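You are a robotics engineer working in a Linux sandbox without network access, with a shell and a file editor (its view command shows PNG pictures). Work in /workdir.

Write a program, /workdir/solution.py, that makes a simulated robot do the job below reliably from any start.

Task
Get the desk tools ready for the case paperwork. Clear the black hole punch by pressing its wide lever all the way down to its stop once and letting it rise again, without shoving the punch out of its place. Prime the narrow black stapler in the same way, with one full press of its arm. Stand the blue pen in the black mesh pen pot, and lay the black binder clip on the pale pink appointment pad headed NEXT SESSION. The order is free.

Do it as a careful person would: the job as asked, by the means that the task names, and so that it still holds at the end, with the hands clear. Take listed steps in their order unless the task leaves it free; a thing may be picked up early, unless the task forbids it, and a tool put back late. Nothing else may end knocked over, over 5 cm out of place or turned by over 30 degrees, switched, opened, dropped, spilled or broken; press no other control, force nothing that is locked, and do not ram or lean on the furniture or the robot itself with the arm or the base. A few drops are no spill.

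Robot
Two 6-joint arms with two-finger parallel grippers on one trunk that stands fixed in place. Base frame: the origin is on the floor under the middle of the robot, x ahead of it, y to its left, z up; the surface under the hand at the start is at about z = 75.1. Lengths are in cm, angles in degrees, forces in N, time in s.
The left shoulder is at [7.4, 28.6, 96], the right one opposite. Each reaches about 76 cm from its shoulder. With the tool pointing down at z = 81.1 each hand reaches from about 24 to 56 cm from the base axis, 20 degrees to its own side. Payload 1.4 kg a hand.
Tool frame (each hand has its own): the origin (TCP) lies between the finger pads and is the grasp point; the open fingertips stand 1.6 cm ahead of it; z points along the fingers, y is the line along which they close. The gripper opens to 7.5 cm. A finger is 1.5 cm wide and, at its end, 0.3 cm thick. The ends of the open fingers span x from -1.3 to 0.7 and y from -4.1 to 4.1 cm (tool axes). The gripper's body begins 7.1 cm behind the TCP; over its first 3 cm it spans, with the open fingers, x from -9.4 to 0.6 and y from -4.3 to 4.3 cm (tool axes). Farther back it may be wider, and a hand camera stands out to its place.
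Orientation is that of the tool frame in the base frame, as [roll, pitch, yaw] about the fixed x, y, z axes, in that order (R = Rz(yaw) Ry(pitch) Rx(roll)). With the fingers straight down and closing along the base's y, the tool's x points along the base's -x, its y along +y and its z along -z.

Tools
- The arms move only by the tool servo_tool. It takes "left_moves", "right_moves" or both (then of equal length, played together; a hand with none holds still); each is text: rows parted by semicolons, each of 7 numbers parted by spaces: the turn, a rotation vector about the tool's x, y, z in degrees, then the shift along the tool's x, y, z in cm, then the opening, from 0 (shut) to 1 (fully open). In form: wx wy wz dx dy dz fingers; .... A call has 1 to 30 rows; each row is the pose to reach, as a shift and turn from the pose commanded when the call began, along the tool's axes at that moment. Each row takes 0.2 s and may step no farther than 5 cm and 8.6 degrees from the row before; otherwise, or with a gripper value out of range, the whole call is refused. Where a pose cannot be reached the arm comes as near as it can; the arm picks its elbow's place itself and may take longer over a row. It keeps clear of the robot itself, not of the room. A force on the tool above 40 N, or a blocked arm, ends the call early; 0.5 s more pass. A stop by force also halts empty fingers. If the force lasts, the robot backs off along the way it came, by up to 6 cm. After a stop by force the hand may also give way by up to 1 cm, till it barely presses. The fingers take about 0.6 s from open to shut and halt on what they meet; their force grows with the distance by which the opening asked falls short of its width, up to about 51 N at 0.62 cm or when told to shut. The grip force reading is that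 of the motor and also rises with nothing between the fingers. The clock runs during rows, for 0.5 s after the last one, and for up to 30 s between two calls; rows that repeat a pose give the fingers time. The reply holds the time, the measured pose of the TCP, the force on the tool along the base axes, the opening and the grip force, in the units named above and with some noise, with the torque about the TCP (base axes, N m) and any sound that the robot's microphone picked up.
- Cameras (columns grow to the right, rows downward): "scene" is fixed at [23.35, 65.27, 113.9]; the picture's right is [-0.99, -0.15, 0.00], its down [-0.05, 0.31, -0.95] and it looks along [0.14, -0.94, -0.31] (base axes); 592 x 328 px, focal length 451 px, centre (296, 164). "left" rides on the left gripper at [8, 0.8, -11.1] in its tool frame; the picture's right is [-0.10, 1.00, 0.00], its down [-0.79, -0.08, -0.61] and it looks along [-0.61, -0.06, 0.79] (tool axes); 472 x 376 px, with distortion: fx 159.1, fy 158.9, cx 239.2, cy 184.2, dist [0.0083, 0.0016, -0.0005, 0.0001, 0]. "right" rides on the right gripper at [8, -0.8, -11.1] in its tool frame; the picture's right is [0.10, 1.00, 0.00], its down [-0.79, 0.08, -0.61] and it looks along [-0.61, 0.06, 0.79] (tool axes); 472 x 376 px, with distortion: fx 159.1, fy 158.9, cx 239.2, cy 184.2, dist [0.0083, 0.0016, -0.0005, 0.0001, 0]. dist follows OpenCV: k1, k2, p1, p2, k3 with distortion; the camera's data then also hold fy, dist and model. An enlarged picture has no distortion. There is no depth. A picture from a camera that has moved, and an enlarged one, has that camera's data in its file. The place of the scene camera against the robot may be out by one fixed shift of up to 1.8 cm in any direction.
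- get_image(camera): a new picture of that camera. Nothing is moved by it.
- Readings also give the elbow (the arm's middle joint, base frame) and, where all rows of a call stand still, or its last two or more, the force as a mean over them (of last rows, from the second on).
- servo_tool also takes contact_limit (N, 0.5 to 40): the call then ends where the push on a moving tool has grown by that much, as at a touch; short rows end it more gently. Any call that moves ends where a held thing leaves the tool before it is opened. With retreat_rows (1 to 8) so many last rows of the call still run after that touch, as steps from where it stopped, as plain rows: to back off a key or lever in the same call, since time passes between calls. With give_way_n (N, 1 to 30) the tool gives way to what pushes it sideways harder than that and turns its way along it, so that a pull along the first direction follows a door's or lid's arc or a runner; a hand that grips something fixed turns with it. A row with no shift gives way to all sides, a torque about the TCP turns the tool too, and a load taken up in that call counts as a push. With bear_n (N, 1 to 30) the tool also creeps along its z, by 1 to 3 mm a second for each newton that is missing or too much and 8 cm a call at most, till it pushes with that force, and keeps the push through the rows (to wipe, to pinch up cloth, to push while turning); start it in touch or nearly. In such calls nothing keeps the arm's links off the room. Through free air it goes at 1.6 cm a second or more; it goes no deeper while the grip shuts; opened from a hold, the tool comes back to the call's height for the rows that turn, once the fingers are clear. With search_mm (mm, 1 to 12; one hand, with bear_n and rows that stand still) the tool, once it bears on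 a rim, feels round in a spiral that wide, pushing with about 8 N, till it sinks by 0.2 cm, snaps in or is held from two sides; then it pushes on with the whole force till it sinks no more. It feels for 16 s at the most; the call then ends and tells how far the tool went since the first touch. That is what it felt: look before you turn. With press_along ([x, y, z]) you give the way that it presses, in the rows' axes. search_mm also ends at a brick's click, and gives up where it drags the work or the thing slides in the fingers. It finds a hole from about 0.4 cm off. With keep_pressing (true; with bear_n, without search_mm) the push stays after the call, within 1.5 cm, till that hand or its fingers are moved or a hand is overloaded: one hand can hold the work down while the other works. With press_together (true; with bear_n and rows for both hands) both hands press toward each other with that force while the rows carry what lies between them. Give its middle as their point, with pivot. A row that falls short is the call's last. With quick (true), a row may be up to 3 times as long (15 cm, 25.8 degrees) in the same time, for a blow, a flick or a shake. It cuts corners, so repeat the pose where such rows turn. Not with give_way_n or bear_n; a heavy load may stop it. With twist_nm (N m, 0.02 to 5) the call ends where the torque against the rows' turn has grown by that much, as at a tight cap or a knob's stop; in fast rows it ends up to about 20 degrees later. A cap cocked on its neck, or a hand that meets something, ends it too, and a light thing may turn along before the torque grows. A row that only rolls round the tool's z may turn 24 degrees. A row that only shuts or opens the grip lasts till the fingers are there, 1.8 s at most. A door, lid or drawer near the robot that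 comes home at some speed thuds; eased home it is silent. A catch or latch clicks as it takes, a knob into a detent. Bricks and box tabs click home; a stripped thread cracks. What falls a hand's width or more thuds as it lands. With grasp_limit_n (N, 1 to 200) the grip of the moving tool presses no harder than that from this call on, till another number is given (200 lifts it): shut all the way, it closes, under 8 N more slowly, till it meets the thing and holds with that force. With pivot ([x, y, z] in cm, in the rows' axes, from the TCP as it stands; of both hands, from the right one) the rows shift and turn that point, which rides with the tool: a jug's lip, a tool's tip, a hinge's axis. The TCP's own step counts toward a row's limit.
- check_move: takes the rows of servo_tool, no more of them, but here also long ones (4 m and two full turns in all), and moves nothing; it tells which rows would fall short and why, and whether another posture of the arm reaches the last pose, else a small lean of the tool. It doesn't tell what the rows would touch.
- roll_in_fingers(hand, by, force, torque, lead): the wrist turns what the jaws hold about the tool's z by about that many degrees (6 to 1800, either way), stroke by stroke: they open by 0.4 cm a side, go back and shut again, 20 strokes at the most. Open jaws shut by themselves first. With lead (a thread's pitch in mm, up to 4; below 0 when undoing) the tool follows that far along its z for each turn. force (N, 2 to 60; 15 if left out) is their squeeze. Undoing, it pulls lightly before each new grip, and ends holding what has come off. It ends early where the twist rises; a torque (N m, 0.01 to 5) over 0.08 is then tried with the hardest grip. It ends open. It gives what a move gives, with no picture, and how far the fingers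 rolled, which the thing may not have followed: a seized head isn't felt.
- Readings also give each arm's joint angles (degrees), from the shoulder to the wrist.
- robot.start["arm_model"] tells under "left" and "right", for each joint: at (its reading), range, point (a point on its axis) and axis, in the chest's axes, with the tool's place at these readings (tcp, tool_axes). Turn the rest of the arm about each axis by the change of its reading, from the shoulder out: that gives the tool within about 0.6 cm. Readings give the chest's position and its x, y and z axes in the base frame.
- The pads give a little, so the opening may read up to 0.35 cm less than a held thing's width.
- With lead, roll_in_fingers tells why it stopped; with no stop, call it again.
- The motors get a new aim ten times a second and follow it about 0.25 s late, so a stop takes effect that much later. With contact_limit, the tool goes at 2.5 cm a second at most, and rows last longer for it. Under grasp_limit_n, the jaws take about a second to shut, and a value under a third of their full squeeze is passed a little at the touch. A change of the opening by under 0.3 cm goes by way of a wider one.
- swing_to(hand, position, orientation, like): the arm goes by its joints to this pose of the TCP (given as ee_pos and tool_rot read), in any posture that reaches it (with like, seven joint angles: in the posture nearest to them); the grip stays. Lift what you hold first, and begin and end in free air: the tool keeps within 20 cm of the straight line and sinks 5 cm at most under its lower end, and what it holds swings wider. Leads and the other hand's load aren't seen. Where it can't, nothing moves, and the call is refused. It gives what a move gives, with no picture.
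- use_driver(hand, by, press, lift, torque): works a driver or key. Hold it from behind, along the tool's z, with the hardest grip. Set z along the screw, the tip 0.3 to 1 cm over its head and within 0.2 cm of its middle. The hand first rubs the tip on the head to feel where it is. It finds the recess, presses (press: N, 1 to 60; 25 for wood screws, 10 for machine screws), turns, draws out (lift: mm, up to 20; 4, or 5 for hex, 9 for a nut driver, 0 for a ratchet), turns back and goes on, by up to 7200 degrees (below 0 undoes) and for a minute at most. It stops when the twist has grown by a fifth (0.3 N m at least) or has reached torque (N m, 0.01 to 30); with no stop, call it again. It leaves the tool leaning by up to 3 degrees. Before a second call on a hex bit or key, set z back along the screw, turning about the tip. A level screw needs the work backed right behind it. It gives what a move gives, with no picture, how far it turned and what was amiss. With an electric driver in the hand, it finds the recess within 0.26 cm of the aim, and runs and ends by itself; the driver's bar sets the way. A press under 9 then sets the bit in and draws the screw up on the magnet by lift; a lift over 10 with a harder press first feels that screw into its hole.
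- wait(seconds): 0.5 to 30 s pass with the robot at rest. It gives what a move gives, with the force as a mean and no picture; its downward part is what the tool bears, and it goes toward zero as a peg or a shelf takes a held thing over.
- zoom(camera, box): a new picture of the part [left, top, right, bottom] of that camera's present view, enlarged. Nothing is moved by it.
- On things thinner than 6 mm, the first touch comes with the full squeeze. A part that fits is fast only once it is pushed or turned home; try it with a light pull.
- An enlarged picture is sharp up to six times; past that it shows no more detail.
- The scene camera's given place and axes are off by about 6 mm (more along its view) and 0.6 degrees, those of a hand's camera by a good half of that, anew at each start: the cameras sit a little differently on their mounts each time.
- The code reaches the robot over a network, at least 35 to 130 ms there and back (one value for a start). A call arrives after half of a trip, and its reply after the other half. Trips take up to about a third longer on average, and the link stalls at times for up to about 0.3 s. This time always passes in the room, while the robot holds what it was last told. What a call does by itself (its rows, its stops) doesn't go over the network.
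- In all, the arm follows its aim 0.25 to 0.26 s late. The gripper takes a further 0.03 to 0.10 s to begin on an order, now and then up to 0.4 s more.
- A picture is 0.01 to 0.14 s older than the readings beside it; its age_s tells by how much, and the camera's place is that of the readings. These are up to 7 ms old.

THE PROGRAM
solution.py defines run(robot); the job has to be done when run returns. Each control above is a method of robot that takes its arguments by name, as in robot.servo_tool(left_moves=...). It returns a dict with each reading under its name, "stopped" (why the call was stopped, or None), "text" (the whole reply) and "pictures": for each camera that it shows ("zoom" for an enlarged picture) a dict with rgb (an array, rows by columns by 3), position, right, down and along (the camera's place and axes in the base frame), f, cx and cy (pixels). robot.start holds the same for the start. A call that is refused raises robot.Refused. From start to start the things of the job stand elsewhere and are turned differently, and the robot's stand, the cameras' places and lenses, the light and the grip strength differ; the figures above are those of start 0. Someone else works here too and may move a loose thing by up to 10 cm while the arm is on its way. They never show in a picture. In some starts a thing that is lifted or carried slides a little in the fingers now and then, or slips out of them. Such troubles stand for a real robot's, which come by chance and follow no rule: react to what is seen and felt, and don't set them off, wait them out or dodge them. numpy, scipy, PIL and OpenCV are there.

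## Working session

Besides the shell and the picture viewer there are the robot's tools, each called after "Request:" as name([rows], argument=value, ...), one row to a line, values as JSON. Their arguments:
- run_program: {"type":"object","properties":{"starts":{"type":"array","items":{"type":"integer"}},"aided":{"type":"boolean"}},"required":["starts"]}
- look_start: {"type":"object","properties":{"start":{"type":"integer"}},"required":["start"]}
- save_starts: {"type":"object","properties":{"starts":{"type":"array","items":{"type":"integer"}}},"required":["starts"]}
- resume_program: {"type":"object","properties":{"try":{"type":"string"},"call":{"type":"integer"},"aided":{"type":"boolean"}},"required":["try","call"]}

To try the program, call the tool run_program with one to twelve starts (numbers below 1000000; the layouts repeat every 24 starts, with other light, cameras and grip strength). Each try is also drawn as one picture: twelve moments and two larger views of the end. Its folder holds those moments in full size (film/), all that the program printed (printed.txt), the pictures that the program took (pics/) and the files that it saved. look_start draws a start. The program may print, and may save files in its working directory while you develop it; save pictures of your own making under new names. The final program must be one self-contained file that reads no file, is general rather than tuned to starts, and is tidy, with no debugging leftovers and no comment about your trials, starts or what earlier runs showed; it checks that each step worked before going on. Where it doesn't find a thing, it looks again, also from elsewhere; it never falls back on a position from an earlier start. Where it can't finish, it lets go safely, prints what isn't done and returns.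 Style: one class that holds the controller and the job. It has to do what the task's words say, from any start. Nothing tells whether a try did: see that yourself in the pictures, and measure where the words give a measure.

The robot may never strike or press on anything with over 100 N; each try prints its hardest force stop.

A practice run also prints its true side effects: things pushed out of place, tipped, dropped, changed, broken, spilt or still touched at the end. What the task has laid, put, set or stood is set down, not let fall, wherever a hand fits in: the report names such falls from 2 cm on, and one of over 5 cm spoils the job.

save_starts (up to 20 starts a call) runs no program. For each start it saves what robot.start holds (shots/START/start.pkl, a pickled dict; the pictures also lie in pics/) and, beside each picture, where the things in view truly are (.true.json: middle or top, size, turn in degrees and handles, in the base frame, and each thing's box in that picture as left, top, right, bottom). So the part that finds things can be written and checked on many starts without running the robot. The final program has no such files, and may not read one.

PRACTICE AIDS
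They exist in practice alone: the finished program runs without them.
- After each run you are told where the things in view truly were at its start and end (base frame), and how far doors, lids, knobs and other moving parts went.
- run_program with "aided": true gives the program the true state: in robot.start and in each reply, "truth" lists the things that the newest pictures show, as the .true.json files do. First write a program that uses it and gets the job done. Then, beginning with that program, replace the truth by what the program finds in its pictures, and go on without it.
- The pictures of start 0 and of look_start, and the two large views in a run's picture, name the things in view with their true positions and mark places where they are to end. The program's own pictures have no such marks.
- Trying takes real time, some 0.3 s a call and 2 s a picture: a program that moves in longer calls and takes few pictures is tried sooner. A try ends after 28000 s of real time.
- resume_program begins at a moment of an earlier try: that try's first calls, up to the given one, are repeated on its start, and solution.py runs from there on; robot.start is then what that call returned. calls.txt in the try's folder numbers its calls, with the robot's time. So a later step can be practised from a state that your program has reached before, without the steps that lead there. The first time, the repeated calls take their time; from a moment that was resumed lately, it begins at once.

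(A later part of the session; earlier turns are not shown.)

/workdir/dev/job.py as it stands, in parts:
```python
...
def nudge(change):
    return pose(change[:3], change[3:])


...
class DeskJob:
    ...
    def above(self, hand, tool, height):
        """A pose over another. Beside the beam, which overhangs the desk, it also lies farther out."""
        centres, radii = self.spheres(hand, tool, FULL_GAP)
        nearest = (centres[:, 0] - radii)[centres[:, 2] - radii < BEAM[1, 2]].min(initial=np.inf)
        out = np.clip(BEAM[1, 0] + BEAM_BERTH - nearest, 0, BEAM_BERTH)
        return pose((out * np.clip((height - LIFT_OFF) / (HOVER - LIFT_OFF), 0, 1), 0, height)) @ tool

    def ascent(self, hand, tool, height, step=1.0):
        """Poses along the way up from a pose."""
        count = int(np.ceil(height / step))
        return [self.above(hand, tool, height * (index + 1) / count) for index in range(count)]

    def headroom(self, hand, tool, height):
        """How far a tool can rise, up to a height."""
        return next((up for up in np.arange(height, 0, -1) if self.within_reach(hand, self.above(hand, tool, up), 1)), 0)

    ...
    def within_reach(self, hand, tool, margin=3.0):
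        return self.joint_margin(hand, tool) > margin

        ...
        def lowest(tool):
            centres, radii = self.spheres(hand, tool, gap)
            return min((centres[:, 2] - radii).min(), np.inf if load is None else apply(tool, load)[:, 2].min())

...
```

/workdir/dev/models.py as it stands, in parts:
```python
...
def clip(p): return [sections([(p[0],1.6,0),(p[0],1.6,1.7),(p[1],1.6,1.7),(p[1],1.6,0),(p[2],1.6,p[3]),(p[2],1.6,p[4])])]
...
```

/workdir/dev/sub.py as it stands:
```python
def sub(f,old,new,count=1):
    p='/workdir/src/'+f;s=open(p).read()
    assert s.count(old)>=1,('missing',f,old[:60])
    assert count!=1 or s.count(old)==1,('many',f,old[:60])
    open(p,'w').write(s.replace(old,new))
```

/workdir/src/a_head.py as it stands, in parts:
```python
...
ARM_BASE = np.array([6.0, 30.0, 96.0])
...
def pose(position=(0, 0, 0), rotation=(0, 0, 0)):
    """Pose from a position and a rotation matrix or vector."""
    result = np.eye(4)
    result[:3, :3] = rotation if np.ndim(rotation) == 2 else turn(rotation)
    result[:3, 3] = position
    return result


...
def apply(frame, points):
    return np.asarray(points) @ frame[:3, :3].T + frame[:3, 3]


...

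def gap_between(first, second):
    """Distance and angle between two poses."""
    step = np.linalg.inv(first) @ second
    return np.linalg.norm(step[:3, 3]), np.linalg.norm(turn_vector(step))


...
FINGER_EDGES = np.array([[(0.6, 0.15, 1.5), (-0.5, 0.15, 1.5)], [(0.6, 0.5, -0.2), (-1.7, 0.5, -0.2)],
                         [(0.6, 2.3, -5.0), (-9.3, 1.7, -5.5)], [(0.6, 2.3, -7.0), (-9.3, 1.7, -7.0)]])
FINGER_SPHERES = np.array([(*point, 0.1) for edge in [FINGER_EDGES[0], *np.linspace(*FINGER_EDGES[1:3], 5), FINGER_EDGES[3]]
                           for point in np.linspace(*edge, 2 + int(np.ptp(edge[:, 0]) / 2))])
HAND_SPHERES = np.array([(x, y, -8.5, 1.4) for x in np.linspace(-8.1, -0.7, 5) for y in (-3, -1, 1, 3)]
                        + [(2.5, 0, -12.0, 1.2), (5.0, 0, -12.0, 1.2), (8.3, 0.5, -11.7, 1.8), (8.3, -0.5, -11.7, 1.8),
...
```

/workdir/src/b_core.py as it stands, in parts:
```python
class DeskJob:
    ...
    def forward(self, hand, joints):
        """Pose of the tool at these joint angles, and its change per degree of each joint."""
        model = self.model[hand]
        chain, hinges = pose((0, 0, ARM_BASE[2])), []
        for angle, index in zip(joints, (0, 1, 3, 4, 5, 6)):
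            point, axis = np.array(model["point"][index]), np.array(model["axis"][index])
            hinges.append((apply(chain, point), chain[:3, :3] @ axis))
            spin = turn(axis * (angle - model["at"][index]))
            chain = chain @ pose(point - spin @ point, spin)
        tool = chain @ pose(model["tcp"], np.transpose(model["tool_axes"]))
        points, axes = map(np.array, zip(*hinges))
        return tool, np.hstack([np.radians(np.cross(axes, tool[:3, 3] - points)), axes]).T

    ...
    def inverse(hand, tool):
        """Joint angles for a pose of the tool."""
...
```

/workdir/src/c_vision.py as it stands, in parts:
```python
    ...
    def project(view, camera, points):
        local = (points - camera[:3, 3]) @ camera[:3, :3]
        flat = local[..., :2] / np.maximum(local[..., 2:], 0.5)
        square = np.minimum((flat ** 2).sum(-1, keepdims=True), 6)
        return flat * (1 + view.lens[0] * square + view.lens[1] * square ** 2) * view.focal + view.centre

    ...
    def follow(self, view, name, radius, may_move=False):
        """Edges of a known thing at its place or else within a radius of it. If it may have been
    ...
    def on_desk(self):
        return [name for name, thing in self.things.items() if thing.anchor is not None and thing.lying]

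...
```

```bash
cd /workdir; cat src/d_motion.py
```

```text
    # ---------------------------------------------------------------- motion

    def spheres(self, hand, tool, gap=None):
        """Centres and radii of the spheres around a hand: first its fingers, then the rest."""
        finger = FINGER_SPHERES + (0, (self.gap(hand) if gap is None else gap) / 2, 0, 0)
        spheres = np.vstack([finger, finger * (1, -1, 1, 1), HAND_SPHERES])
        return apply(tool, spheres[:, :3]), spheres[:, 3]

    def surroundings(self, hand, ignore=()):
        """What a hand has to keep clear of: the things, the other arm and all that is not bare desk."""
        names = [name for name, thing in self.things.items() if thing.anchor is not None and not thing.hand]
        other = OTHER[hand]
        centres, radii = self.spheres(other, self.tool(other))
        centres = np.vstack([centres[::3], np.linspace(centres[-1], self.reading[f"{other}_elbow"], 6)])
        radii = np.r_[radii[::3], [6] * 6] + 3
        if other in ignore:
            centres, radii = centres[:1], -np.inf
        cluttered = (self.free_desk(names) < 0.1).astype(np.uint8)
        cluttered = cv2.dilate(cv2.morphologyEx(cluttered, cv2.MORPH_OPEN, np.ones((5, 5))), np.ones((9, 9)))
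        return SimpleNamespace(
            boxes={name: np.linalg.inv(self.frame(name)) for name in names if name not in ignore},
            centres=centres, radii=radii, heights=UNKNOWN_HEIGHT * cluttered)

    def free_desk(self, without):
        """For each cell, the distance to the edge of the bare desk, were the named things not there."""
        bare = self.bare > 0
        for name in without:
            bare |= self.box_distance(name, apply(np.linalg.inv(self.frame(name)), self.cells + (0, 0, 0.5))) < 2.5
        bare = cv2.morphologyEx(bare.astype(np.uint8), cv2.MORPH_CLOSE, np.ones((3, 3)))
        return CELL * cv2.distanceTransform(np.pad(bare, 1), cv2.DIST_L2, 5)[1:-1, 1:-1]

    @staticmethod
    def at_cells(grid, points):
        index = np.clip(np.round((points[:, :2] - WORK_AREA[0]) / CELL).astype(int), 0, np.array(grid.shape) - 1)
        return grid[index[:, 0], index[:, 1]]

    @staticmethod
    def box_distance(name, points):
        points = points[..., None, :]
        outside = np.maximum(np.maximum(BOXES[name][:, 0] - points, points - BOXES[name][:, 1]), 0)
        if name == "pot":
            outside[..., 0], outside[..., 1] = np.maximum(np.hypot(points[..., 0], points[..., 1]) - POT_RADIUS, 0), 0
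        return np.linalg.norm(outside, axis=-1).min(-1)

    def beam_clearance(self, hand, tool, centres, radii):
        """Least distance from spheres that go with a tool to the beam which carries the arms."""
        if (centres[:, 0] - radii).min() > BEAM[1, 0] + 6:
            return np.inf
        read = apply(self.as_read(hand, tool) @ np.linalg.inv(tool), centres)
        return (self.box_distance("beam", read) - radii).min()

    def beam_hides(self, hand, tool, point):
        """How badly the beam is in the way when a hand's camera looks at a point: 0 for not at all."""
        sight = np.linspace(apply(tool, self.mount[hand][:3, 3]), point, 12)
        return max(0, 1 - self.beam_clearance(hand, tool, sight, 0))

    def above(self, hand, tool, height):
        """A pose over another. Beside the beam, which overhangs the desk, it also lies farther out."""
        centres, radii = self.spheres(hand, tool, FULL_GAP)
        nearest = (centres[:, 0] - radii)[centres[:, 2] - radii < BEAM[1, 2]].min(initial=np.inf)
        out = np.clip(BEAM[1, 0] + BEAM_BERTH - nearest, 0, BEAM_BERTH)
        return pose((out * np.clip((height - LIFT_OFF) / (HOVER - LIFT_OFF), 0, 1), 0, height)) @ tool

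    def ascent(self, hand, tool, height, step=1.0):
        """Poses along the way up from a pose."""
        count = int(np.ceil(height / step))
        return [self.above(hand, tool, height * (index + 1) / count) for index in range(count)]

    def headroom(self, hand, tool, height):
        """How far a tool can rise, up to a height."""
        return next((up for up in np.arange(height, 0, -1) if self.within_reach(hand, self.above(hand, tool, up), 1)), 0)

    def clearance(self, hand, tool, around, gap=None, load=None):
        """Least distance from a hand at this pose, and from the points of its load, to anything else.
        The fingers and the load may come down to the desk."""
        centres, radii = self.spheres(hand, tool, gap)
        body = slice(-len(HAND_SPHERES), None)
        least = (centres[body, 2] - radii[body] - DESK - self.at_cells(around.heights, centres[body])).min()
        least = min(least, self.beam_clearance(hand, tool, centres, radii))
        if load is not None:
            centres, radii = np.vstack([centres, apply(tool, load)]), np.r_[radii, np.full(len(load), SPINE_RADIUS)]
        distances = [self.box_distance(name, apply(into, centres)) for name, into in around.boxes.items()]
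        distances.append((np.linalg.norm(centres[:, None] - around.centres, axis=2) - around.radii).min(1))
        return min(least, (np.min(distances, axis=0) - radii).min())

    def held(self, hand):
        return next((name for name, thing in self.things.items() if thing.hand == hand), None)

    def grip(self, name):
        """Pose of a held thing in the frame of its tool."""
        return np.linalg.inv(self.tool(self.things[name].hand)) @ self.frame(name)

    @staticmethod
    def hold(name, grip):
        """The kind of hold that goes with a pose of a thing in the tool."""
        if name == "pen":
            return BY_BARREL
        return BY_WIRES if apply(np.linalg.inv(grip), (0, 0, TIP))[0] > 1.5 else BY_BODY

    def load(self, hand):
        """Points along what a hand holds, in the frame of its tool."""
        name = self.held(hand)
        return name and apply(self.grip(name), SPINE[name])

    def within_reach(self, hand, tool, margin=3.0):
        return self.joint_margin(hand, tool) > margin

    def play(self, hand, path, pace):
        """Take the tool through true poses that lie closely together, pace of them to a row."""
        path = [self.tool(hand)] + list(path)
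        last = len(path) - 1
        count = int(np.ceil(last / pace)) + (2 if last > pace else 0)
        speeds = np.minimum(np.minimum(np.arange(count), np.arange(count)[::-1]) + 1, 2.5)
        rows = []
        for mark in last * np.cumsum(speeds) / speeds.sum():
            index = min(int(mark), last - 1)
            step = np.linalg.inv(path[index]) @ path[index + 1]
            rows.append(self.as_read(hand, path[index] @ nudge((mark - index) * np.r_[step[:3, 3], turn_vector(step)])))
        rows.append(rows[-1])
        origin = self.read_pose[hand]
        for begin in range(0, len(rows), 30):
            steps = [np.linalg.inv(origin) @ row for row in rows[begin:begin + 30]]
            self.servo(hand, [np.r_[turn_vector(step), step[:3, 3]] for step in steps])
            origin = origin @ steps[-1]
            if self.reading["stopped"] or gap_between(self.read_pose[hand], origin)[0] > 4.5:
                raise RuntimeError(f"the {hand} hand is held up ({self.reading['stopped'] or 'short of its aim'})")

    def servo(self, hand, rows, **options):
        """One call of the arm's controller; rows are turns and shifts from the pose last commanded."""
        text = "; ".join(" ".join(f"{value:.3f}" for value in (*row, self.opening[hand])) for row in rows)
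        before = self.read_pose[hand]
        self.take_reading(self.robot.servo_tool(**{f"{hand}_moves": text}, **options))
        shift, angle = gap_between(before, self.read_pose[hand])
        self.loosen_play(hand, shift + angle / 3)

    def shift(self, hand, step, rows):
        """Move the aim of a tool by a step in the base frame, whatever the tool may rest on."""
        step = self.read_pose[hand][:3, :3].T @ step
        self.servo(hand, [np.r_[0, 0, 0, part * step] for part in np.r_[np.linspace(0, 1, rows)[1:], 1]])

    def glide(self, hand, goal, pace=1.0):
        """Straight move through free air."""
        self.play(hand, straight(self.tool(hand), goal), pace)

    def settle(self, hand, goal, tolerance=0.15):
        """Move straight to a pose and take out the sag and the lag of the soft joints."""
        for _ in range(4):
            self.glide(hand, goal)
            if self.push(hand) > STRAY_PRESS and self.tool(hand)[2, 3] > goal[2, 3] + 0.3:
                raise RuntimeError(f"the {hand} hand rests on something")
            shift, angle = gap_between(self.tool(hand), goal)
            if shift < tolerance and angle < 1.5:
                break

    def lower(self, hand, goal, leeway):
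        """Go down gently until the tool is at the goal or rests lightly on something close above it."""
        self.glide(hand, goal, 0.6)
        short = self.tool(hand)[2, 3] - goal[2, 3]
        for _ in range(5):
            if short < 0.12:
                break
            step = min(short, 0.7)
            self.glide(hand, raised(goal, short - step), 0.6)
            before, short = short, self.tool(hand)[2, 3] - goal[2, 3]
            if before - short < 0.25 * step:
                self.shift(hand, (0, 0, step), 3)
                break
        if short > leeway:
            raise RuntimeError(f"the {hand} hand met something on its way down")

    def set_opening(self, hand, opening, **options):
        self.opening[hand] = opening / FULL_GAP
        self.servo(hand, np.zeros((3, 6)), **options)

    def swing(self, hand, start, goal):
        """Poses along the way on which all joints turn evenly."""
        first, last = self.inverse(hand, start), self.inverse(hand, goal)
        shift, angle = gap_between(start, goal)
        parts = np.linspace(0, 1, int(max(abs(last - first).max() / 2.2, 1.15 * shift, angle / 2.4)) + 2)
        poses = [self.forward(hand, first + part * (last - first))[0] for part in parts]
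        slips = [np.linalg.inv(near) @ true for near, true in ((poses[0], start), (poses[-1], goal))]
        slips = [np.r_[slip[:3, 3], turn_vector(slip)] for slip in slips]
        return [tool @ nudge(slips[0] + part * (slips[1] - slips[0])) for tool, part in zip(poses[1:], parts[1:])]

    def route(self, hand, goal):
        """A clear way to a pose: up as far as needed, across, and down."""
        start, around, load = self.tool(hand), self.surroundings(hand), self.load(hand)
        gap = max(self.gap(hand), self.opening[hand] * FULL_GAP)
        near = np.linalg.norm(start[:2, 3] - goal[:2, 3]) < 8
        floor = DESK + (3.0 if near else POT_HEIGHT + 2.5)

        def lowest(tool):
            centres, radii = self.spheres(hand, tool, gap)
            return min((centres[:, 2] - radii).min(), np.inf if load is None else apply(tool, load)[:, 2].min())

        def clear(path):
            return all(self.clearance(hand, tool, around, gap, load) > needed and lowest(tool) > DESK + 1.5
                       for tool in path[::2])

        needed = min(2.0, self.clearance(hand, goal, around, gap, load) - 0.3)
        middle = tool_pose((36, 14 * SIDE[hand], DESK + 25), -25 * SIDE[hand], 15)
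        for stops, level in product(([], [middle]), floor + np.arange(0, 17, 2)):
            up, down = ([end] + self.ascent(hand, end, self.headroom(hand, end, level - lowest(end))) for end in (start, goal))
            corners = [up[-1], *stops, down[-1]]
            across = [tool for a, b in zip(corners, corners[1:]) for tool in self.swing(hand, a, b)]
            if clear(across):
                return up[1:] + across + down[-2::-1]
        raise RuntimeError(f"no clear way for the {hand} arm")

    def rise(self, hand, height=HOVER):
        tool = self.tool(hand)
        height = self.headroom(hand, tool, height)
        if height:
            self.play(hand, self.ascent(hand, tool, height), 1.0)

    def travel(self, hand, goal, opening=None):
        """Take a hand along a clear way; its fingers change their opening only well above the desk."""
        if opening is not None:
            if opening > self.gap(hand) + 0.5 and self.tool(hand)[2, 3] < DESK + HOVER:
                self.rise(hand)
            self.opening[hand] = opening / FULL_GAP
        self.play(hand, self.route(hand, goal), 2.2)

    def park(self, hand):
        goal = tool_pose((27, 41 * SIDE[hand], DESK + 24), 10 * SIDE[hand], 5)
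        if gap_between(self.tool(hand), goal)[0] > 3:
            self.travel(hand, goal)

    def viewpoint(self, hand, target, swerve, slant, distance):
        """Pose from which a hand's camera sees a target, slant degrees off the vertical and swerve
        degrees off the arm's direction; None if the hand cannot go there."""
        heading = bearing(target - ARM_BASE * (1, SIDE[hand], 1)) + swerve
        sight = self.mount[hand][:3, 3] + distance * turn((0, -VIEW_ANGLE, 0))[:, 2]
        tool = tool_pose(target, heading, slant - VIEW_ANGLE, sight)
        if self.within_reach(hand, tool) and self.clearance(hand, tool, self.surroundings(hand), FULL_GAP) > 2.5:
            return tool
        return None
```

```bash
cd /workdir; cat src/e_job.py
```

```text
    # ---------------------------------------------------------------- finding things

    def missing(self):
        return [name for name, thing in self.things.items() if thing.anchor is None]

    def use(self, hand):
        self.park(OTHER[hand])

    def survey(self, hand):
        """Look over the desk from several places, which also shows the errors of the arm."""
        target = np.array([44, 4 if hand == "left" else -12, DESK])
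        mounted = False
        for view in (None, (-30, 38, 38), (0, 26, 36), (30, 38, 38)):
            if view:
                goal = self.viewpoint(hand, target, view[0] * SIDE[hand], *view[1:])
                if goal is None:
                    continue
                self.travel(hand, goal, FULL_GAP)
            mounted = mounted or self.look_at_fingers(hand)
            self.look(hand, self.missing())

    def visit(self, target, swerves=(0, -30, 30)):
        """Bring the cameras of the free hands to see a point from one side after another."""
        hands = sorted(SIDE, key=lambda hand: np.linalg.norm(target - ARM_BASE * (1, SIDE[hand], 1)))
        for hand, swerve in product(hands, swerves):
            if not self.held(hand):
                self.use(hand)
                goals = (self.viewpoint(hand, target, swerve, slant, distance)
                         for slant, distance in product((15, 25, 35, 45), (30, 36, 42)))
                goal = next((goal for goal in goals if goal is not None), None)
                if goal is not None:
                    self.travel(hand, goal, FULL_GAP)
                    yield hand

    def forget(self, name):
        thing = self.things[name]
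        if thing.anchor is not None:
            thing.last_place = np.r_[self.frame(name)[:2, 3], DESK]
        thing.anchor = thing.hand = None

    def find(self, name, *cameras):
        """Search for a thing anew: with these cameras, around its last place, then all over the desk."""
        self.forget(name)
        last = self.things[name].last_place
        visits = [] if last is None else [self.visit(last)]
        visits += [self.visit(np.array([x, y, DESK]), (0,)) for x, y in LOOKOUTS]
        if not any(name in self.look(camera, [name]) for camera in chain(cameras, *visits, ["scene"])):
            raise RuntimeError(f"the {name} is nowhere to be seen")

    def know(self, *names):
        for name in names:
            if name in self.missing():
                self.find(name)

    def margin_on_pad(self, points):
        """How far some points stay within the outline of the pad."""
        if self.things["pad"].anchor is None:
            return -np.inf
        return (EXTENT["pad"][1] - abs(apply(np.linalg.inv(self.frame("pad")), points)))[:, :2].min()

    def still_at(self, name, place):
        shift, angle = gap_between(place, self.frame(name))
        return shift < 1.5 and (angle < 12 or name == "pot")

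    def stays_put(self, name, *cameras, hidden=False):
        """Measure a thing from close by. If it is not seen, nor known to be hidden from there, find
        it again. Tells whether the hands may go on as planned."""
        place = self.frame(name)
        if not any(self.look_closely(camera, name) for camera in cameras) and not hidden:
            self.find(name, *cameras)
            return False
        return self.still_at(name, place)

    def slipped_pens(self, hand, slips):
        """Poses of the held pen after it has turned and slid in the fingers by each (angle, length)."""
        pivot = self.tool(hand) @ pose((0, 0, 1))
        seat = np.linalg.inv(pivot) @ self.frame("pen")
        return np.array([pivot @ pose(rotation=(0, -angle, 0)) @ seat @ pose((slide, 0, 0)) for angle, slide in slips])

    def look_at_held_pen(self, hand, *watchers):
        """Find how the pen sits in the fingers and, with the watching cameras, where it hangs
        against the pot. Tells whether its barrel could be seen."""
        region = np.vstack([self.bounds("pen", 4), self.bounds("pot", 3)])
        own, sides = self.snap(hand), [self.snap(camera, region) for camera in watchers]
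        sides = [view for view in sides if "pot" in self.learn(view)]
        slips = np.array(list(product(np.arange(-60, 101, 2.5), np.arange(-3, 3.1, 0.5))))
        frames = self.slipped_pens(hand, slips)
        votes = sum(self.barrel_votes(view, frames) for view in [own] + sides)
        best = np.argmax(votes - np.abs(slips) @ (0.025, 0.2))
        if votes[best] < 1:
            return False
        self.put("pen", frames[best], hand, (0.4, 0.05, 0.2, 0, 5, 1))
        self.fit_held_pen(own, self.frame("pen")[None])
        for view in sides:
            across = self.placed(view, self.state, ())[0][:3, :2]
            turned = self.slipped_pens(hand, [(angle, 0) for angle in range(-15, 16, 5)])
            self.fit_held_pen(view, np.array([pose(across @ shift) @ frame for frame in turned
                                              for shift in product(np.arange(-3, 3.1, 0.6), repeat=2)]))
        return True

    def fit_held_pen(self, view, frames):
        """Update the filter with the barrel's edges near the likeliest of some poses of the pen."""
        camera, placed = self.placed(view, self.state, ["pen"])
        votes = self.barrel_votes(view, frames)
        best = np.argmax(votes - 0.2 * np.linalg.norm(frames[:, :3, 3] - placed["pen"][:3, 3], axis=1))
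        fit = self.edges(view, "pen", camera, frames[best], self.visible(view, "pen"), 1.0)
        if fit and votes[best] > 1:
            self.absorb(view, {"pen": fit})

    # ---------------------------------------------------------------- planning

    def easiest(self, hand, options, around, gap, load=None, lift=HOVER):
        """The least awkward of some (cost, pose) options that a hand can come down to."""
        best = np.inf, None
        for cost, tool in sorted(options, key=first):
            if cost >= best[0]:
                break
            top = self.above(hand, tool, lift)
            margin = min(self.joint_margin(hand, end) for end in (tool, top))
            way = [tool] + (self.ascent(hand, tool, HOVER, LIFT_OFF) if top[0, 3] > tool[0, 3] else [])
            room = min(self.clearance(hand, stop, around, gap, load) for stop in way) if margin > 3 else -1
            cost += max(0, 14 - margin) / 8 + max(0, 2.5 - room)
            cost += sum(2 for failed in self.failed if np.less(gap_between(tool, failed), (2, 8)).all())
            if room > 0.4 and cost < best[0]:
                cost += 1.5 * self.beam_hides(hand, tool, apply(tool, (0, 0, TIP)))
                best = min(best, (cost, tool), key=first)
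        return best

    @staticmethod
    def outward(hand, point):
        return bearing(point - ARM_BASE * (1, SIDE[hand], 1))

    def plan_press(self, name):
        """Hand and pose with which the fingertips just touch a lever, and the opening to come with."""
        point = apply(self.frame(name), LEVERS[name][1])
        plans = []
        for hand in SIDE:
            options = [(abs(pitch - 10) / 10 + abs(swerve) / 30,
                        tool_pose(point - (0, 0, 2), self.outward(hand, point) + swerve, pitch, (0, 0, TIP)))
                       for pitch, swerve in product(range(0, 31, 5), range(-30, 31, 15))]
            around = self.surroundings(hand, (name, OTHER[hand]))
            cost, tool = self.easiest(hand, options, around, 0, lift=HOVER + 2)
            plans.append((cost + 0.3 * (hand == "left"), hand, tool))
        cost, hand, tool = min(plans, key=first)
        if tool is None:
            self.forget(name)
            raise RuntimeError(f"no hand can get at the {name}")
        return hand, raised(tool, 2), LOOK_GAP

    def grasps(self, name, final):
        """Ways to take a lying thing: the pose of the thing in the tool, and for each of them the
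        poses of the tool at the thing, leaning more or less to the side, with their costs. For the
        pot the pen is taken by an end, with its length on the side of the camera, so that it hangs
        down once the hand tips up."""
        if name == "clip":
            ways = product([(x, way, cost) for x, cost in ((-0.2, 0), (3.1, 1.2)) for way in (0, 180)],
                           np.arange(-10 if final else -35, 46, 5))
        elif final:
            ways = product(((-5.0, 180, 0), (4.5, 0, 0.3)), np.arange(-25, 16, 5))
        else:
            ways = product([(x, way, abs(x) / 5) for x in (-5, -2.5, 0, 2.5, 4.5) for way in (0, 180)], range(-20, 41, 10))
        for (along, way, cost), pitch in ways:
            upright = tool_pose((along, 0, 0.6 * abs(np.sin(np.radians(pitch)))), way, pitch, (0, 0, TIP))
            hold, options = self.hold(name, np.linalg.inv(upright)), []
            upright = raised(upright, hold.height)
            for lean in hold.leans:
                tool = pose((0, 0, 0.5), (lean, 0, 0)) @ pose((0, 0, -0.5)) @ upright
                tips = apply(tool, mirrored(*FINGER[:4] + (0, hold.width / 2, 0)))
                options.append((cost + (pitch / 30) ** 2 + 2 * (lean / hold.leans[-1]) ** 2,
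                                raised(tool, hold.height * (lean == 0) - tips[:, 2].min())))
            yield SimpleNamespace(grip=np.linalg.inv(upright), opening=hold.opening, options=options)

    def easiest_grasp(self, hand, frame, grasp, around):
        return self.easiest(hand, [(cost, frame @ tool) for cost, tool in grasp.options], around, grasp.opening)

    @staticmethod
    def laid(name, grip, point, heading, tilt):
        """Pose of a tool that lays a thing with its middle at a point, tipped by tilt degrees."""
        level = bearing((-grip[2, 2], -grip[0, 2]))
        spine = apply(grip, SPINE[name])
        tool = tool_pose(point, heading, level + tilt, spine.mean(0))
        lowest = min(apply(tool, spine)[:, 2].min() - SPINE_RADIUS, apply(tool, FINGER)[:, 2].min())
        return raised(tool, point[2] + 0.05 - lowest)

    def plan_release(self, name, hand, grip):
        """Cost and pose of the tool at which a thing that is held like this is at its goal."""
        home, opening = self.frame(HOME[name])[:3, 3], self.hold(name, grip).opening
        outward, options = self.outward(hand, home), []
        around = self.surroundings(hand, (name, "pad", OTHER[hand]))
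        if name == "clip":
            for short, swerve, tilt in product((0, 1.5), range(-45, 46, 15), range(-10, 31, 5)):
                point = home + turn((0, 0, outward)) @ (-short, 0, PAD_HEIGHT)
                options.append((short / 2 + abs(swerve) / 45 + (tilt / 15) ** 2,
                                self.laid(name, grip, point, outward + swerve, tilt)))
            return self.easiest(hand, options, around, opening, apply(grip, SPINE[name]))
        near, foot = sorted(apply(grip, SPINE[name][[0, -1]]), key=np.linalg.norm)
        for lean, swerve in product(range(-10, 26, 5), range(-45, 46, 15)):
            pitch = 90 - bearing((foot - near)[::2]) - lean
            point = home + turn((0, 0, outward + swerve)) @ (-4 * np.tan(np.radians(lean)), 0, POT_FLOOR + 0.2)
            options.append((((lean - 12) / 12) ** 2 + abs(swerve) / 45 + max(0, pitch - 60) / 15,
                            tool_pose(point, outward + swerve, pitch, foot)))
        return self.easiest(hand, options, around, opening, lift=POT_HEIGHT + 3)

    def plan_direct(self, name, frame, around, known):
        """The easiest way to take a thing from this pose straight to its goal: cost, hand, pose of
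        the tool and grasp. What it costs to release each grasp is kept in known."""
        best = np.inf, None, None, None
        for hand, (index, grasp) in product(SIDE, enumerate(self.final_grasps[name])):
            if grasp.options[0][0] + known.get((hand, index), 0) < best[0]:
                cost, tool = self.easiest_grasp(hand, frame, grasp, around[hand])
                if cost < best[0]:
                    if (hand, index) not in known:
                        known[hand, index] = self.plan_release(name, hand, grasp.grip)[0]
                    best = min(best, (cost + known[hand, index], hand, tool, grasp), key=first)
        return best

    def plan_aside(self, name, hand, grip, known=None):
        """Cost and pose of the tool that lays a thing on the bare desk. With known (see plan_direct)
        the cost counts in the way from there to the goal."""
        around = {side: self.surroundings(side, (name, OTHER[side])) for side in SIDE}
        room, spine = self.free_desk(()), apply(grip, SPINE[name])
        spots = self.cells[::5, ::5][room[::5, ::5] > 4]
        here = self.frame(name)[:3, 3]
        options = [(np.linalg.norm(spot - here) / 40 + abs(swerve) / 120 + (tilt / 20) ** 2, spot, swerve, tilt)
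                   for spot in spots for swerve in range(-90, 91, 30) for tilt in (0, -15, 15, -30, 30)]
        best, tried = (np.inf, None), 0
        for cost, spot, swerve, tilt in sorted(options, key=first):
            if cost + 1.5 > best[0] or tried > 250:
                break
            tool = self.laid(name, grip, spot, self.outward(hand, spot) + swerve, tilt)
            if self.at_cells(room, apply(tool, spine)).min() < 3:
                continue
            cost, tool = self.easiest(hand, [(cost, tool)], around[hand], self.hold(name, grip).opening, spine)
            if known is not None and cost < best[0]:
                cost, tried = cost + self.plan_direct(name, flattened(tool @ grip), around, known)[0], tried + 1
            if cost < best[0]:
                best = cost, tool
        return best

    def plan_pick(self, name):
        """Hand, pose and opening with which to take a loose thing: for its goal, or else for laying
        it in a handier place."""
        frame, known = self.frame(name), {}
        under = ("pad",) if frame[2, 3] > DESK + PAD_HEIGHT / 2 else ()
        around = {hand: self.surroundings(hand, (name, OTHER[hand], *under)) for hand in SIDE}
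        plans = [self.plan_direct(name, frame, around, known)]
        for hand in SIDE if plans[0][0] > AWKWARD else ():
            cost, tool, grasp = min(((*self.easiest_grasp(hand, frame, grasp, around[hand]), grasp)
                                     for grasp in self.grasps(name, False)), key=first)
            if tool is not None:
                plans.append((cost + self.plan_aside(name, hand, grasp.grip, known)[0] + 1.5, hand, tool, grasp))
        cost, hand, tool, grasp = min(plans, key=first)
        if not np.isfinite(cost):
            self.forget(name)
            self.forget(HOME[name])
            raise RuntimeError(f"no hand can take the {name} to the {HOME[name]}")
        self.things[name].direct, self.things[name].planned_grip = cost == plans[0][0], grasp.grip
        return hand, tool, grasp.opening
```

```bash
cd /workdir; cat src/f_steps.py; cat dev/build.sh; cat dev/sub.py
```

```text
    # ---------------------------------------------------------------- the steps of the job

    def approach(self, name, plan, heights):
        """Come down over the pose that plan() gives at a thing, and look at the thing from each of
        the heights. Where it has been moved, plan anew; where the beam hides it, or it is lost from
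        sight but found in its place from elsewhere, do without that look. Returns the hand and pose."""
        lost_at = set()
        for _ in range(5):
            hand, goal, opening = plan()
            self.aim, place = goal, self.frame(name)
            on_thing = np.linalg.inv(place) @ goal
            self.use(hand)
            self.travel(hand, self.above(hand, goal, heights[0]), opening)
            for height in heights:
                self.settle(hand, self.above(hand, self.frame(name) @ on_thing, height), 0.3)
                hidden = height in lost_at or self.beam_hides(hand, self.tool(hand), place[:3, 3]) > 0.7
                if not self.stays_put(name, hand, hidden=hidden):
                    lost_at = lost_at | {height} if self.still_at(name, place) else set()
                    break
            else:
                return hand, self.frame(name) @ on_thing
        raise RuntimeError(f"the {name} is not found where it should be")

    def press(self, name):
        """Push a lever down with the shut fingertips until it gives no more, and let it rise."""
        if name in self.pressed:
            return True
        self.know(name)
        hand, touch = self.approach(name, lambda: self.plan_press(name), (HOVER, 2.5))
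        hinge, handle, full_turn = LEVERS[name]
        place = self.frame(name)
        stroke = place[:3, :3] @ (turn((0, full_turn, 0)) @ (handle - hinge) - (handle - hinge))
        self.set_opening(hand, 0)
        self.settle(hand, raised(touch, 1.0))
        levels, ordered = [self.tool(hand)[2, 3]], np.zeros(3)
        while name not in self.pressed and len(levels) < 22:
            part = (touch[2, 3] - levels[-1]) / -stroke[2]
            load = self.push(hand)
            stalled = load > LEAST_PRESS and len(levels) > 3 and levels[-3] - levels[-1] < 0.16
            if part > 0.15 and (stalled or load > MOST_PRESS):
                self.pressed.add(name)
            elif part > 1.9 or load > MOST_PRESS or self.reading["stopped"]:
                break
            else:
                step = np.r_[np.clip(part + 0.3, 0, 1) * stroke[:2] - ordered[:2], -0.6]
                self.shift(hand, step, 3)
                ordered += step
                levels.append(self.tool(hand)[2, 3])
        self.shift(hand, (0, 0, 1) - ordered, 16)
        self.opening[hand] = LOOK_GAP / FULL_GAP
        self.settle(hand, raised(touch, HOVER), 1)
        if name not in self.pressed:
            raise RuntimeError(f"the lever of the {name} was not felt to reach its stop")
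        if not self.stays_put(name, hand):
            print(f"The {name} has shifted.")
        return True

    def has_hold(self, hand, name):
        return abs(self.gap(hand) - self.hold(name, self.things[name].planned_grip).width) < 0.6

    def check_hold(self, hand, name):
        if not self.has_hold(hand, name):
            raise RuntimeError(f"the {name} is not in the {hand} hand")

    def let_go(self, hand, name):
        self.set_opening(hand, self.hold(name, self.things[name].planned_grip).opening)

    def pick(self, name):
        thing = self.things[name]
        hand, goal = self.approach(name, lambda: self.plan_pick(name), (HOVER, 2.5))
        further = self.hold(name, thing.planned_grip).further
        self.settle(hand, self.above(hand, goal, 2.0))
        self.lower(hand, raised(goal, -further), further + 0.9)
        self.set_opening(hand, 0, grasp_limit_n=GRIP_FORCE)
        self.check_hold(hand, name)
        thing.taken_at = self.tool(hand)
        miss = (goal - thing.taken_at)[:2, 3] @ thing.taken_at[:2, :3]
        self.put(name, thing.taken_at @ pose(miss * (1, 0, 1)) @ thing.planned_grip, hand, np.zeros(6))
        self.rise(hand)
        self.check_hold(hand, name)
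        if name == "pen":
            self.look_at_held_pen(hand)

    def lay_down(self, hand, goal, level):
        """Set the load of a hand down on a surface, let go and come up."""
        name = self.held(hand)
        self.settle(hand, self.above(hand, goal, 2.0), 0.3)
        self.check_hold(hand, name)
        self.lower(hand, goal, 1.5)
        self.let_go(hand, name)
        self.put(name, flattened(self.frame(name), level))
        self.rise(hand)

    def set_aside(self, hand, handy):
        """Lay the load of a hand on the bare desk: if asked, where it is handy for its goal, and
        for want of other room back where it was taken."""
        name = self.held(hand)
        goals = (self.plan_aside(name, hand, self.grip(name), known)[1] for known in [{}] * handy + [None])
        self.aim = goal = next((goal for goal in goals if goal is not None), self.things[name].taken_at)
        self.use(hand)
        self.travel(hand, self.above(hand, goal, HOVER))
        self.lay_down(hand, goal, DESK)

    def release_pose(self, name):
        hand = self.things[name].hand
        goal = self.plan_release(name, hand, self.grip(name))[1]
        if goal is None:
            self.things[name].direct = False
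            raise RuntimeError(f"held like this, the {name} cannot get to the {HOME[name]}")
        return hand, goal, None

    def lay_clip(self):
        hand, goal = self.approach("pad", lambda: self.release_pose("clip"), (HOVER,))
        self.lay_down(hand, goal, DESK + PAD_HEIGHT)

    def watch(self, hand, target):
        """Bring a hand's camera to see a point from the side; tells whether it could."""
        goals = (self.viewpoint(hand, target, swerve, slant, distance)
                 for swerve, slant, distance in product((0, -20, 20), (60, 50), (45, 40, 50)))
        goal = next((goal for goal in goals if goal is not None), None)
        if goal is not None and gap_between(self.tool(hand), goal)[0] > 3:
            self.travel(hand, goal, FULL_GAP)
        return goal is not None

    def stand_pen(self):
        """Hang the pen over the pot, watched from two sides, lower it to the floor and let go."""
        hand, goal, _ = self.release_pose("pen")
        above = POT_HEIGHT + 3
        for _ in range(5):
            if gap_between(self.tool(hand), raised(goal, above))[0] > 3:
                self.use(hand)
                self.travel(hand, raised(goal, above))
            self.settle(hand, raised(goal, above), 0.4)
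            middle = self.frame("pot")[:3, 3] + (0, 0, POT_HEIGHT)
            watchers = [OTHER[hand]] * self.watch(OTHER[hand], middle) + ["scene"]
            self.check_hold(hand, "pen")
            steady = self.stays_put("pot", *watchers)
            if steady and not self.look_at_held_pen(hand, *watchers):
                self.things["pen"].direct = False
                raise RuntimeError("the pen is not to be seen in the fingers")
            goal = self.release_pose("pen")[1]
            shift, angle = gap_between(self.tool(hand), raised(goal, above))
            if steady and shift < 2 and angle < 12:
                break
        else:
            raise RuntimeError("the pen does not come to hang over the pot")
        pot, self.aim = self.frame("pot"), goal
        self.settle(hand, raised(goal, above - 1.5), 0.3)
        self.settle(hand, raised(goal, 2.0), 0.3)
        self.check_hold(hand, "pen")
        self.look(watchers[0], ["pot"])
        if gap_between(pot, self.frame("pot"))[0] > 2:
            self.rise(hand, above)
            raise RuntimeError("the pot is no longer around the pen")
        self.lower(hand, goal, 2.2)
        self.let_go(hand, "pen")
        self.put("pen", self.frame("pen"))
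        self.glide(hand, raised(self.tool(hand) @ pose((0, 0, -5)), 3))

    def clip_is_home(self):
        """Whether the clip is seen to lie on the pad."""
        if self.things["clip"].hand or self.margin_on_pad([self.frame("clip")[:3, 3]]) < -1:
            return False
        for hand in self.visit(self.frame("pad")[:3, 3]):
            if self.look_closely(hand, "pad") and self.look_closely(hand, "clip"):
                return self.margin_on_pad(apply(self.frame("clip"), SHAPES["clip"][0][1][0])) > 0
        self.find("pad")
        self.find("clip")
        return False

    def pen_is_home(self):
        """Whether two pictures from different sides agree on a pen that stands in the pot."""
        if self.things["pen"].hand or self.things["pen"].lying:
            return False
        votes = []
        for camera in chain(islice(self.visit(self.frame("pot")[:3, 3], (-30, 30, 0)), 4), ["scene"]):
            if self.look_closely(camera, "pot"):
                view = self.snap(camera, self.bounds("pot", 3, 5))
                votes.append(self.barrel_votes(view, self.frame("pot") @ PENS_IN_POT))
                if len(votes) > 1 and np.sort(votes, axis=0)[-2].max() > 1.2:
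                    return True
        self.find("pot")
        self.find("pen")
        return False

    def deliver(self, name):
        """One move of a loose thing, to its goal or to a handier place; tells if it is at its goal."""
        self.know(HOME[name], name)
        if self.clip_is_home() if name == "clip" else self.pen_is_home():
            return True
        thing = self.things[name]
        if not thing.hand:
            self.pick(name)
        if not thing.direct:
            self.set_aside(thing.hand, True)
        elif name == "clip":
            self.lay_clip()
        else:
            self.stand_pen()
        return False

    def recover(self):
        """After a trouble: note what has failed or left the fingers, and bring the hands up."""
        if self.aim is not None:
            self.failed.append(self.aim)
            self.aim = None
        for hand in SIDE:
            name = self.held(hand)
            if name and not self.has_hold(hand, name):
                self.forget(name)
            if not self.held(hand) and self.opening[hand] == 0:
                self.set_opening(hand, self.gap(hand) + 2.5)
            if self.tool(hand)[2, 3] < DESK + POT_HEIGHT + 5:
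                self.rise(hand)

    def persist(self, step, *arguments, tries):
        """Repeat a step until it tells that it is done."""
        troubled = False
        for _ in range(tries):
            try:
                if troubled:
                    troubled = False
                    self.recover()
                if step(*arguments):
                    return True
            except (RuntimeError, self.robot.Refused) as trouble:
                print(f"Trouble: {trouble}.")
                troubled = True
        return False

    def get_bearings(self):
        self.survey("left")
        self.park("left")
        self.survey("right")
        return True

    def clear_hands(self):
        for hand in SIDE:
            if self.held(hand):
                self.set_aside(hand, False)
        for hand in SIDE:
            self.park(hand)
        return True

    def work(self):
        self.persist(self.get_bearings, tries=2)
        done = {name: self.persist(self.press, name, tries=3) or name in self.pressed for name in LEVERS}
        for name in ("clip", "pen", "clip"):
            if done.get(name, True):
                done[name] = self.persist(self.deliver, name, tries=9)
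                if not done[name]:
                    self.persist(self.clear_hands, tries=3)
        self.persist(self.clear_hands, tries=3)
        for name in done:
            if not done[name]:
                print(f"Not done: {JOBS[name]}.")


def run(robot):
    DeskJob(robot).work()
#!/bin/bash
cd /workdir/src && cat [a-z]_*.py > ../dev/job.py
def sub(f,old,new,count=1):
    p='/workdir/src/'+f;s=open(p).read()
    assert s.count(old)>=1,('missing',f,old[:60])
    assert count!=1 or s.count(old)==1,('many',f,old[:60])
    open(p,'w').write(s.replace(old,new))
```

```bash
cd /workdir/dev && cp -r ../src /tmp/src_019 && python3 - <<'EOF'
from sub import sub
sub('a_head.py','''def gap_between(first, second):
    """Distance and angle between two poses."""
    step = np.linalg.inv(first) @ second''','''def gap_between(one, other):
    """Distance and angle between two poses."""
    step = np.linalg.inv(one) @ other''')
sub('a_head.py','''FINGER_SPHERES = np.array([(*point, 0.1) for edge in [FINGER_EDGES[0], *np.linspace(*FINGER_EDGES[1:3], 5), FINGER_EDGES[3]]
                           for point''','''FINGER_SPHERES = np.array([(*point, 0.1)
                           for edge in [FINGER_EDGES[0], *np.linspace(*FINGER_EDGES[1:3], 5), FINGER_EDGES[3]]
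                           for point''')
sub('b_core.py','''        chain, hinges = pose((0, 0, ARM_BASE[2])), []''','''        link, hinges = pose((0, 0, ARM_BASE[2])), []''')
sub('b_core.py','''(apply(chain, point), chain[:3, :3] @ axis)''','''(apply(link, point), link[:3, :3] @ axis)''')
sub('b_core.py','''            chain = chain @ pose(point - spin @ point, spin)
        tool = chain @ pose''','''            link = link @ pose(point - spin @ point, spin)
        tool = link @ pose''')
sub('d_motion.py','''        first, last = self.inverse(hand, start), self.inverse(hand, goal)
        shift, angle = gap_between(start, goal)
        parts = np.linspace(0, 1, int(max(abs(last - first).max() / 2.2, 1.15 * shift, angle / 2.4)) + 2)
        poses = [self.forward(hand, first + part * (last - first))[0] for part in parts]''','''        begin, end = self.inverse(hand, start), self.inverse(hand, goal)
        shift, angle = gap_between(start, goal)
        parts = np.linspace(0, 1, int(max(abs(end - begin).max() / 2.2, 1.15 * shift, angle / 2.4)) + 2)
        poses = [self.forward(hand, begin + part * (end - begin))[0] for part in parts]''')
sub('d_motion.py','''            up, down = ([end] + self.ascent(hand, end, self.headroom(hand, end, level - lowest(end))) for end in (start, goal))''','''            up, down = ([end] + self.ascent(hand, end, self.headroom(hand, end, level - lowest(end)))
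                        for end in (start, goal))''')
EOF
bash build.sh; awk 'length>120 {print NR": "length": "$0}' job.py
```

```text
541: 121:             shift = places[best] + 0.25 * np.clip((before - after) / np.minimum(before - 2 * peak + after, -1e-3), -1, 1)
562: 121:             miss, *moved = [((self.project(view, camera, apply(frame @ nudge(change + step), edge.points)) - edge.pixels)
731: 122:         fits = {name: self.follow(view, name, radius if name in wanted else 4, name in wanted) for name in self.on_desk()}
874: 121:         return next((up for up in np.arange(height, 0, -1) if self.within_reach(hand, self.above(hand, tool, up), 1)), 0)
1203: 123:             ways = product([(x, way, abs(x) / 5) for x in (-5, -2.5, 0, 2.5, 4.5) for way in (0, 180)], range(-20, 41, 10))
```

```bash
cd /workdir/dev && python3 - <<'EOF'
from sub import sub
sub('c_vision.py','''            shift = places[best] + 0.25 * np.clip((before - after) / np.minimum(before - 2 * peak + after, -1e-3), -1, 1)
''','''            curve = np.minimum(before - 2 * peak + after, -1e-3)
            shift = places[best] + 0.25 * np.clip((before - after) / curve, -1, 1)
''')
sub('c_vision.py','''            miss, *moved = [((self.project(view, camera, apply(frame @ nudge(change + step), edge.points)) - edge.pixels)
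                             * edge.normals).sum(1) for step in np.vstack([np.zeros(6), 0.01 * np.eye(6)])]
''','''            trials = [frame @ nudge(change + step) for step in np.vstack([np.zeros(6), 0.01 * np.eye(6)])]
            miss, *moved = [((self.project(view, camera, apply(trial, edge.points)) - edge.pixels)
                             * edge.normals).sum(1) for trial in trials]
''')
sub('c_vision.py','''        fits = {name: self.follow(view, name, radius if name in wanted else 4, name in wanted) for name in self.on_desk()}
''','''        fits = {name: self.follow(view, name, radius if name in wanted else 4, name in wanted)
                for name in self.on_desk()}
''')
sub('d_motion.py','''        return next((up for up in np.arange(height, 0, -1) if self.within_reach(hand, self.above(hand, tool, up), 1)), 0)
''','''        heights = np.arange(height, 0, -1)
        return next((up for up in heights if self.within_reach(hand, self.above(hand, tool, up), 1)), 0)
''')
sub('e_job.py','''            ways = product([(x, way, abs(x) / 5) for x in (-5, -2.5, 0, 2.5, 4.5) for way in (0, 180)], range(-20, 41, 10))
''','''            ways = product([(x, way, abs(x) / 5) for x in (-5, -2.5, 0, 2.5, 4.5) for way in (0, 180)],
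                           range(-20, 41, 10))
''')
EOF
bash build.sh; awk 'length>120 {print NR": "length": "$0}' job.py; python3 -m pyflakes job.py 2>&1 | head; OMP_NUM_THREADS=1 python3 -c "import job; print('ok')"; cp job.py ../solution.py
```

```text
python3.13: No module named pyflakes
ok
```

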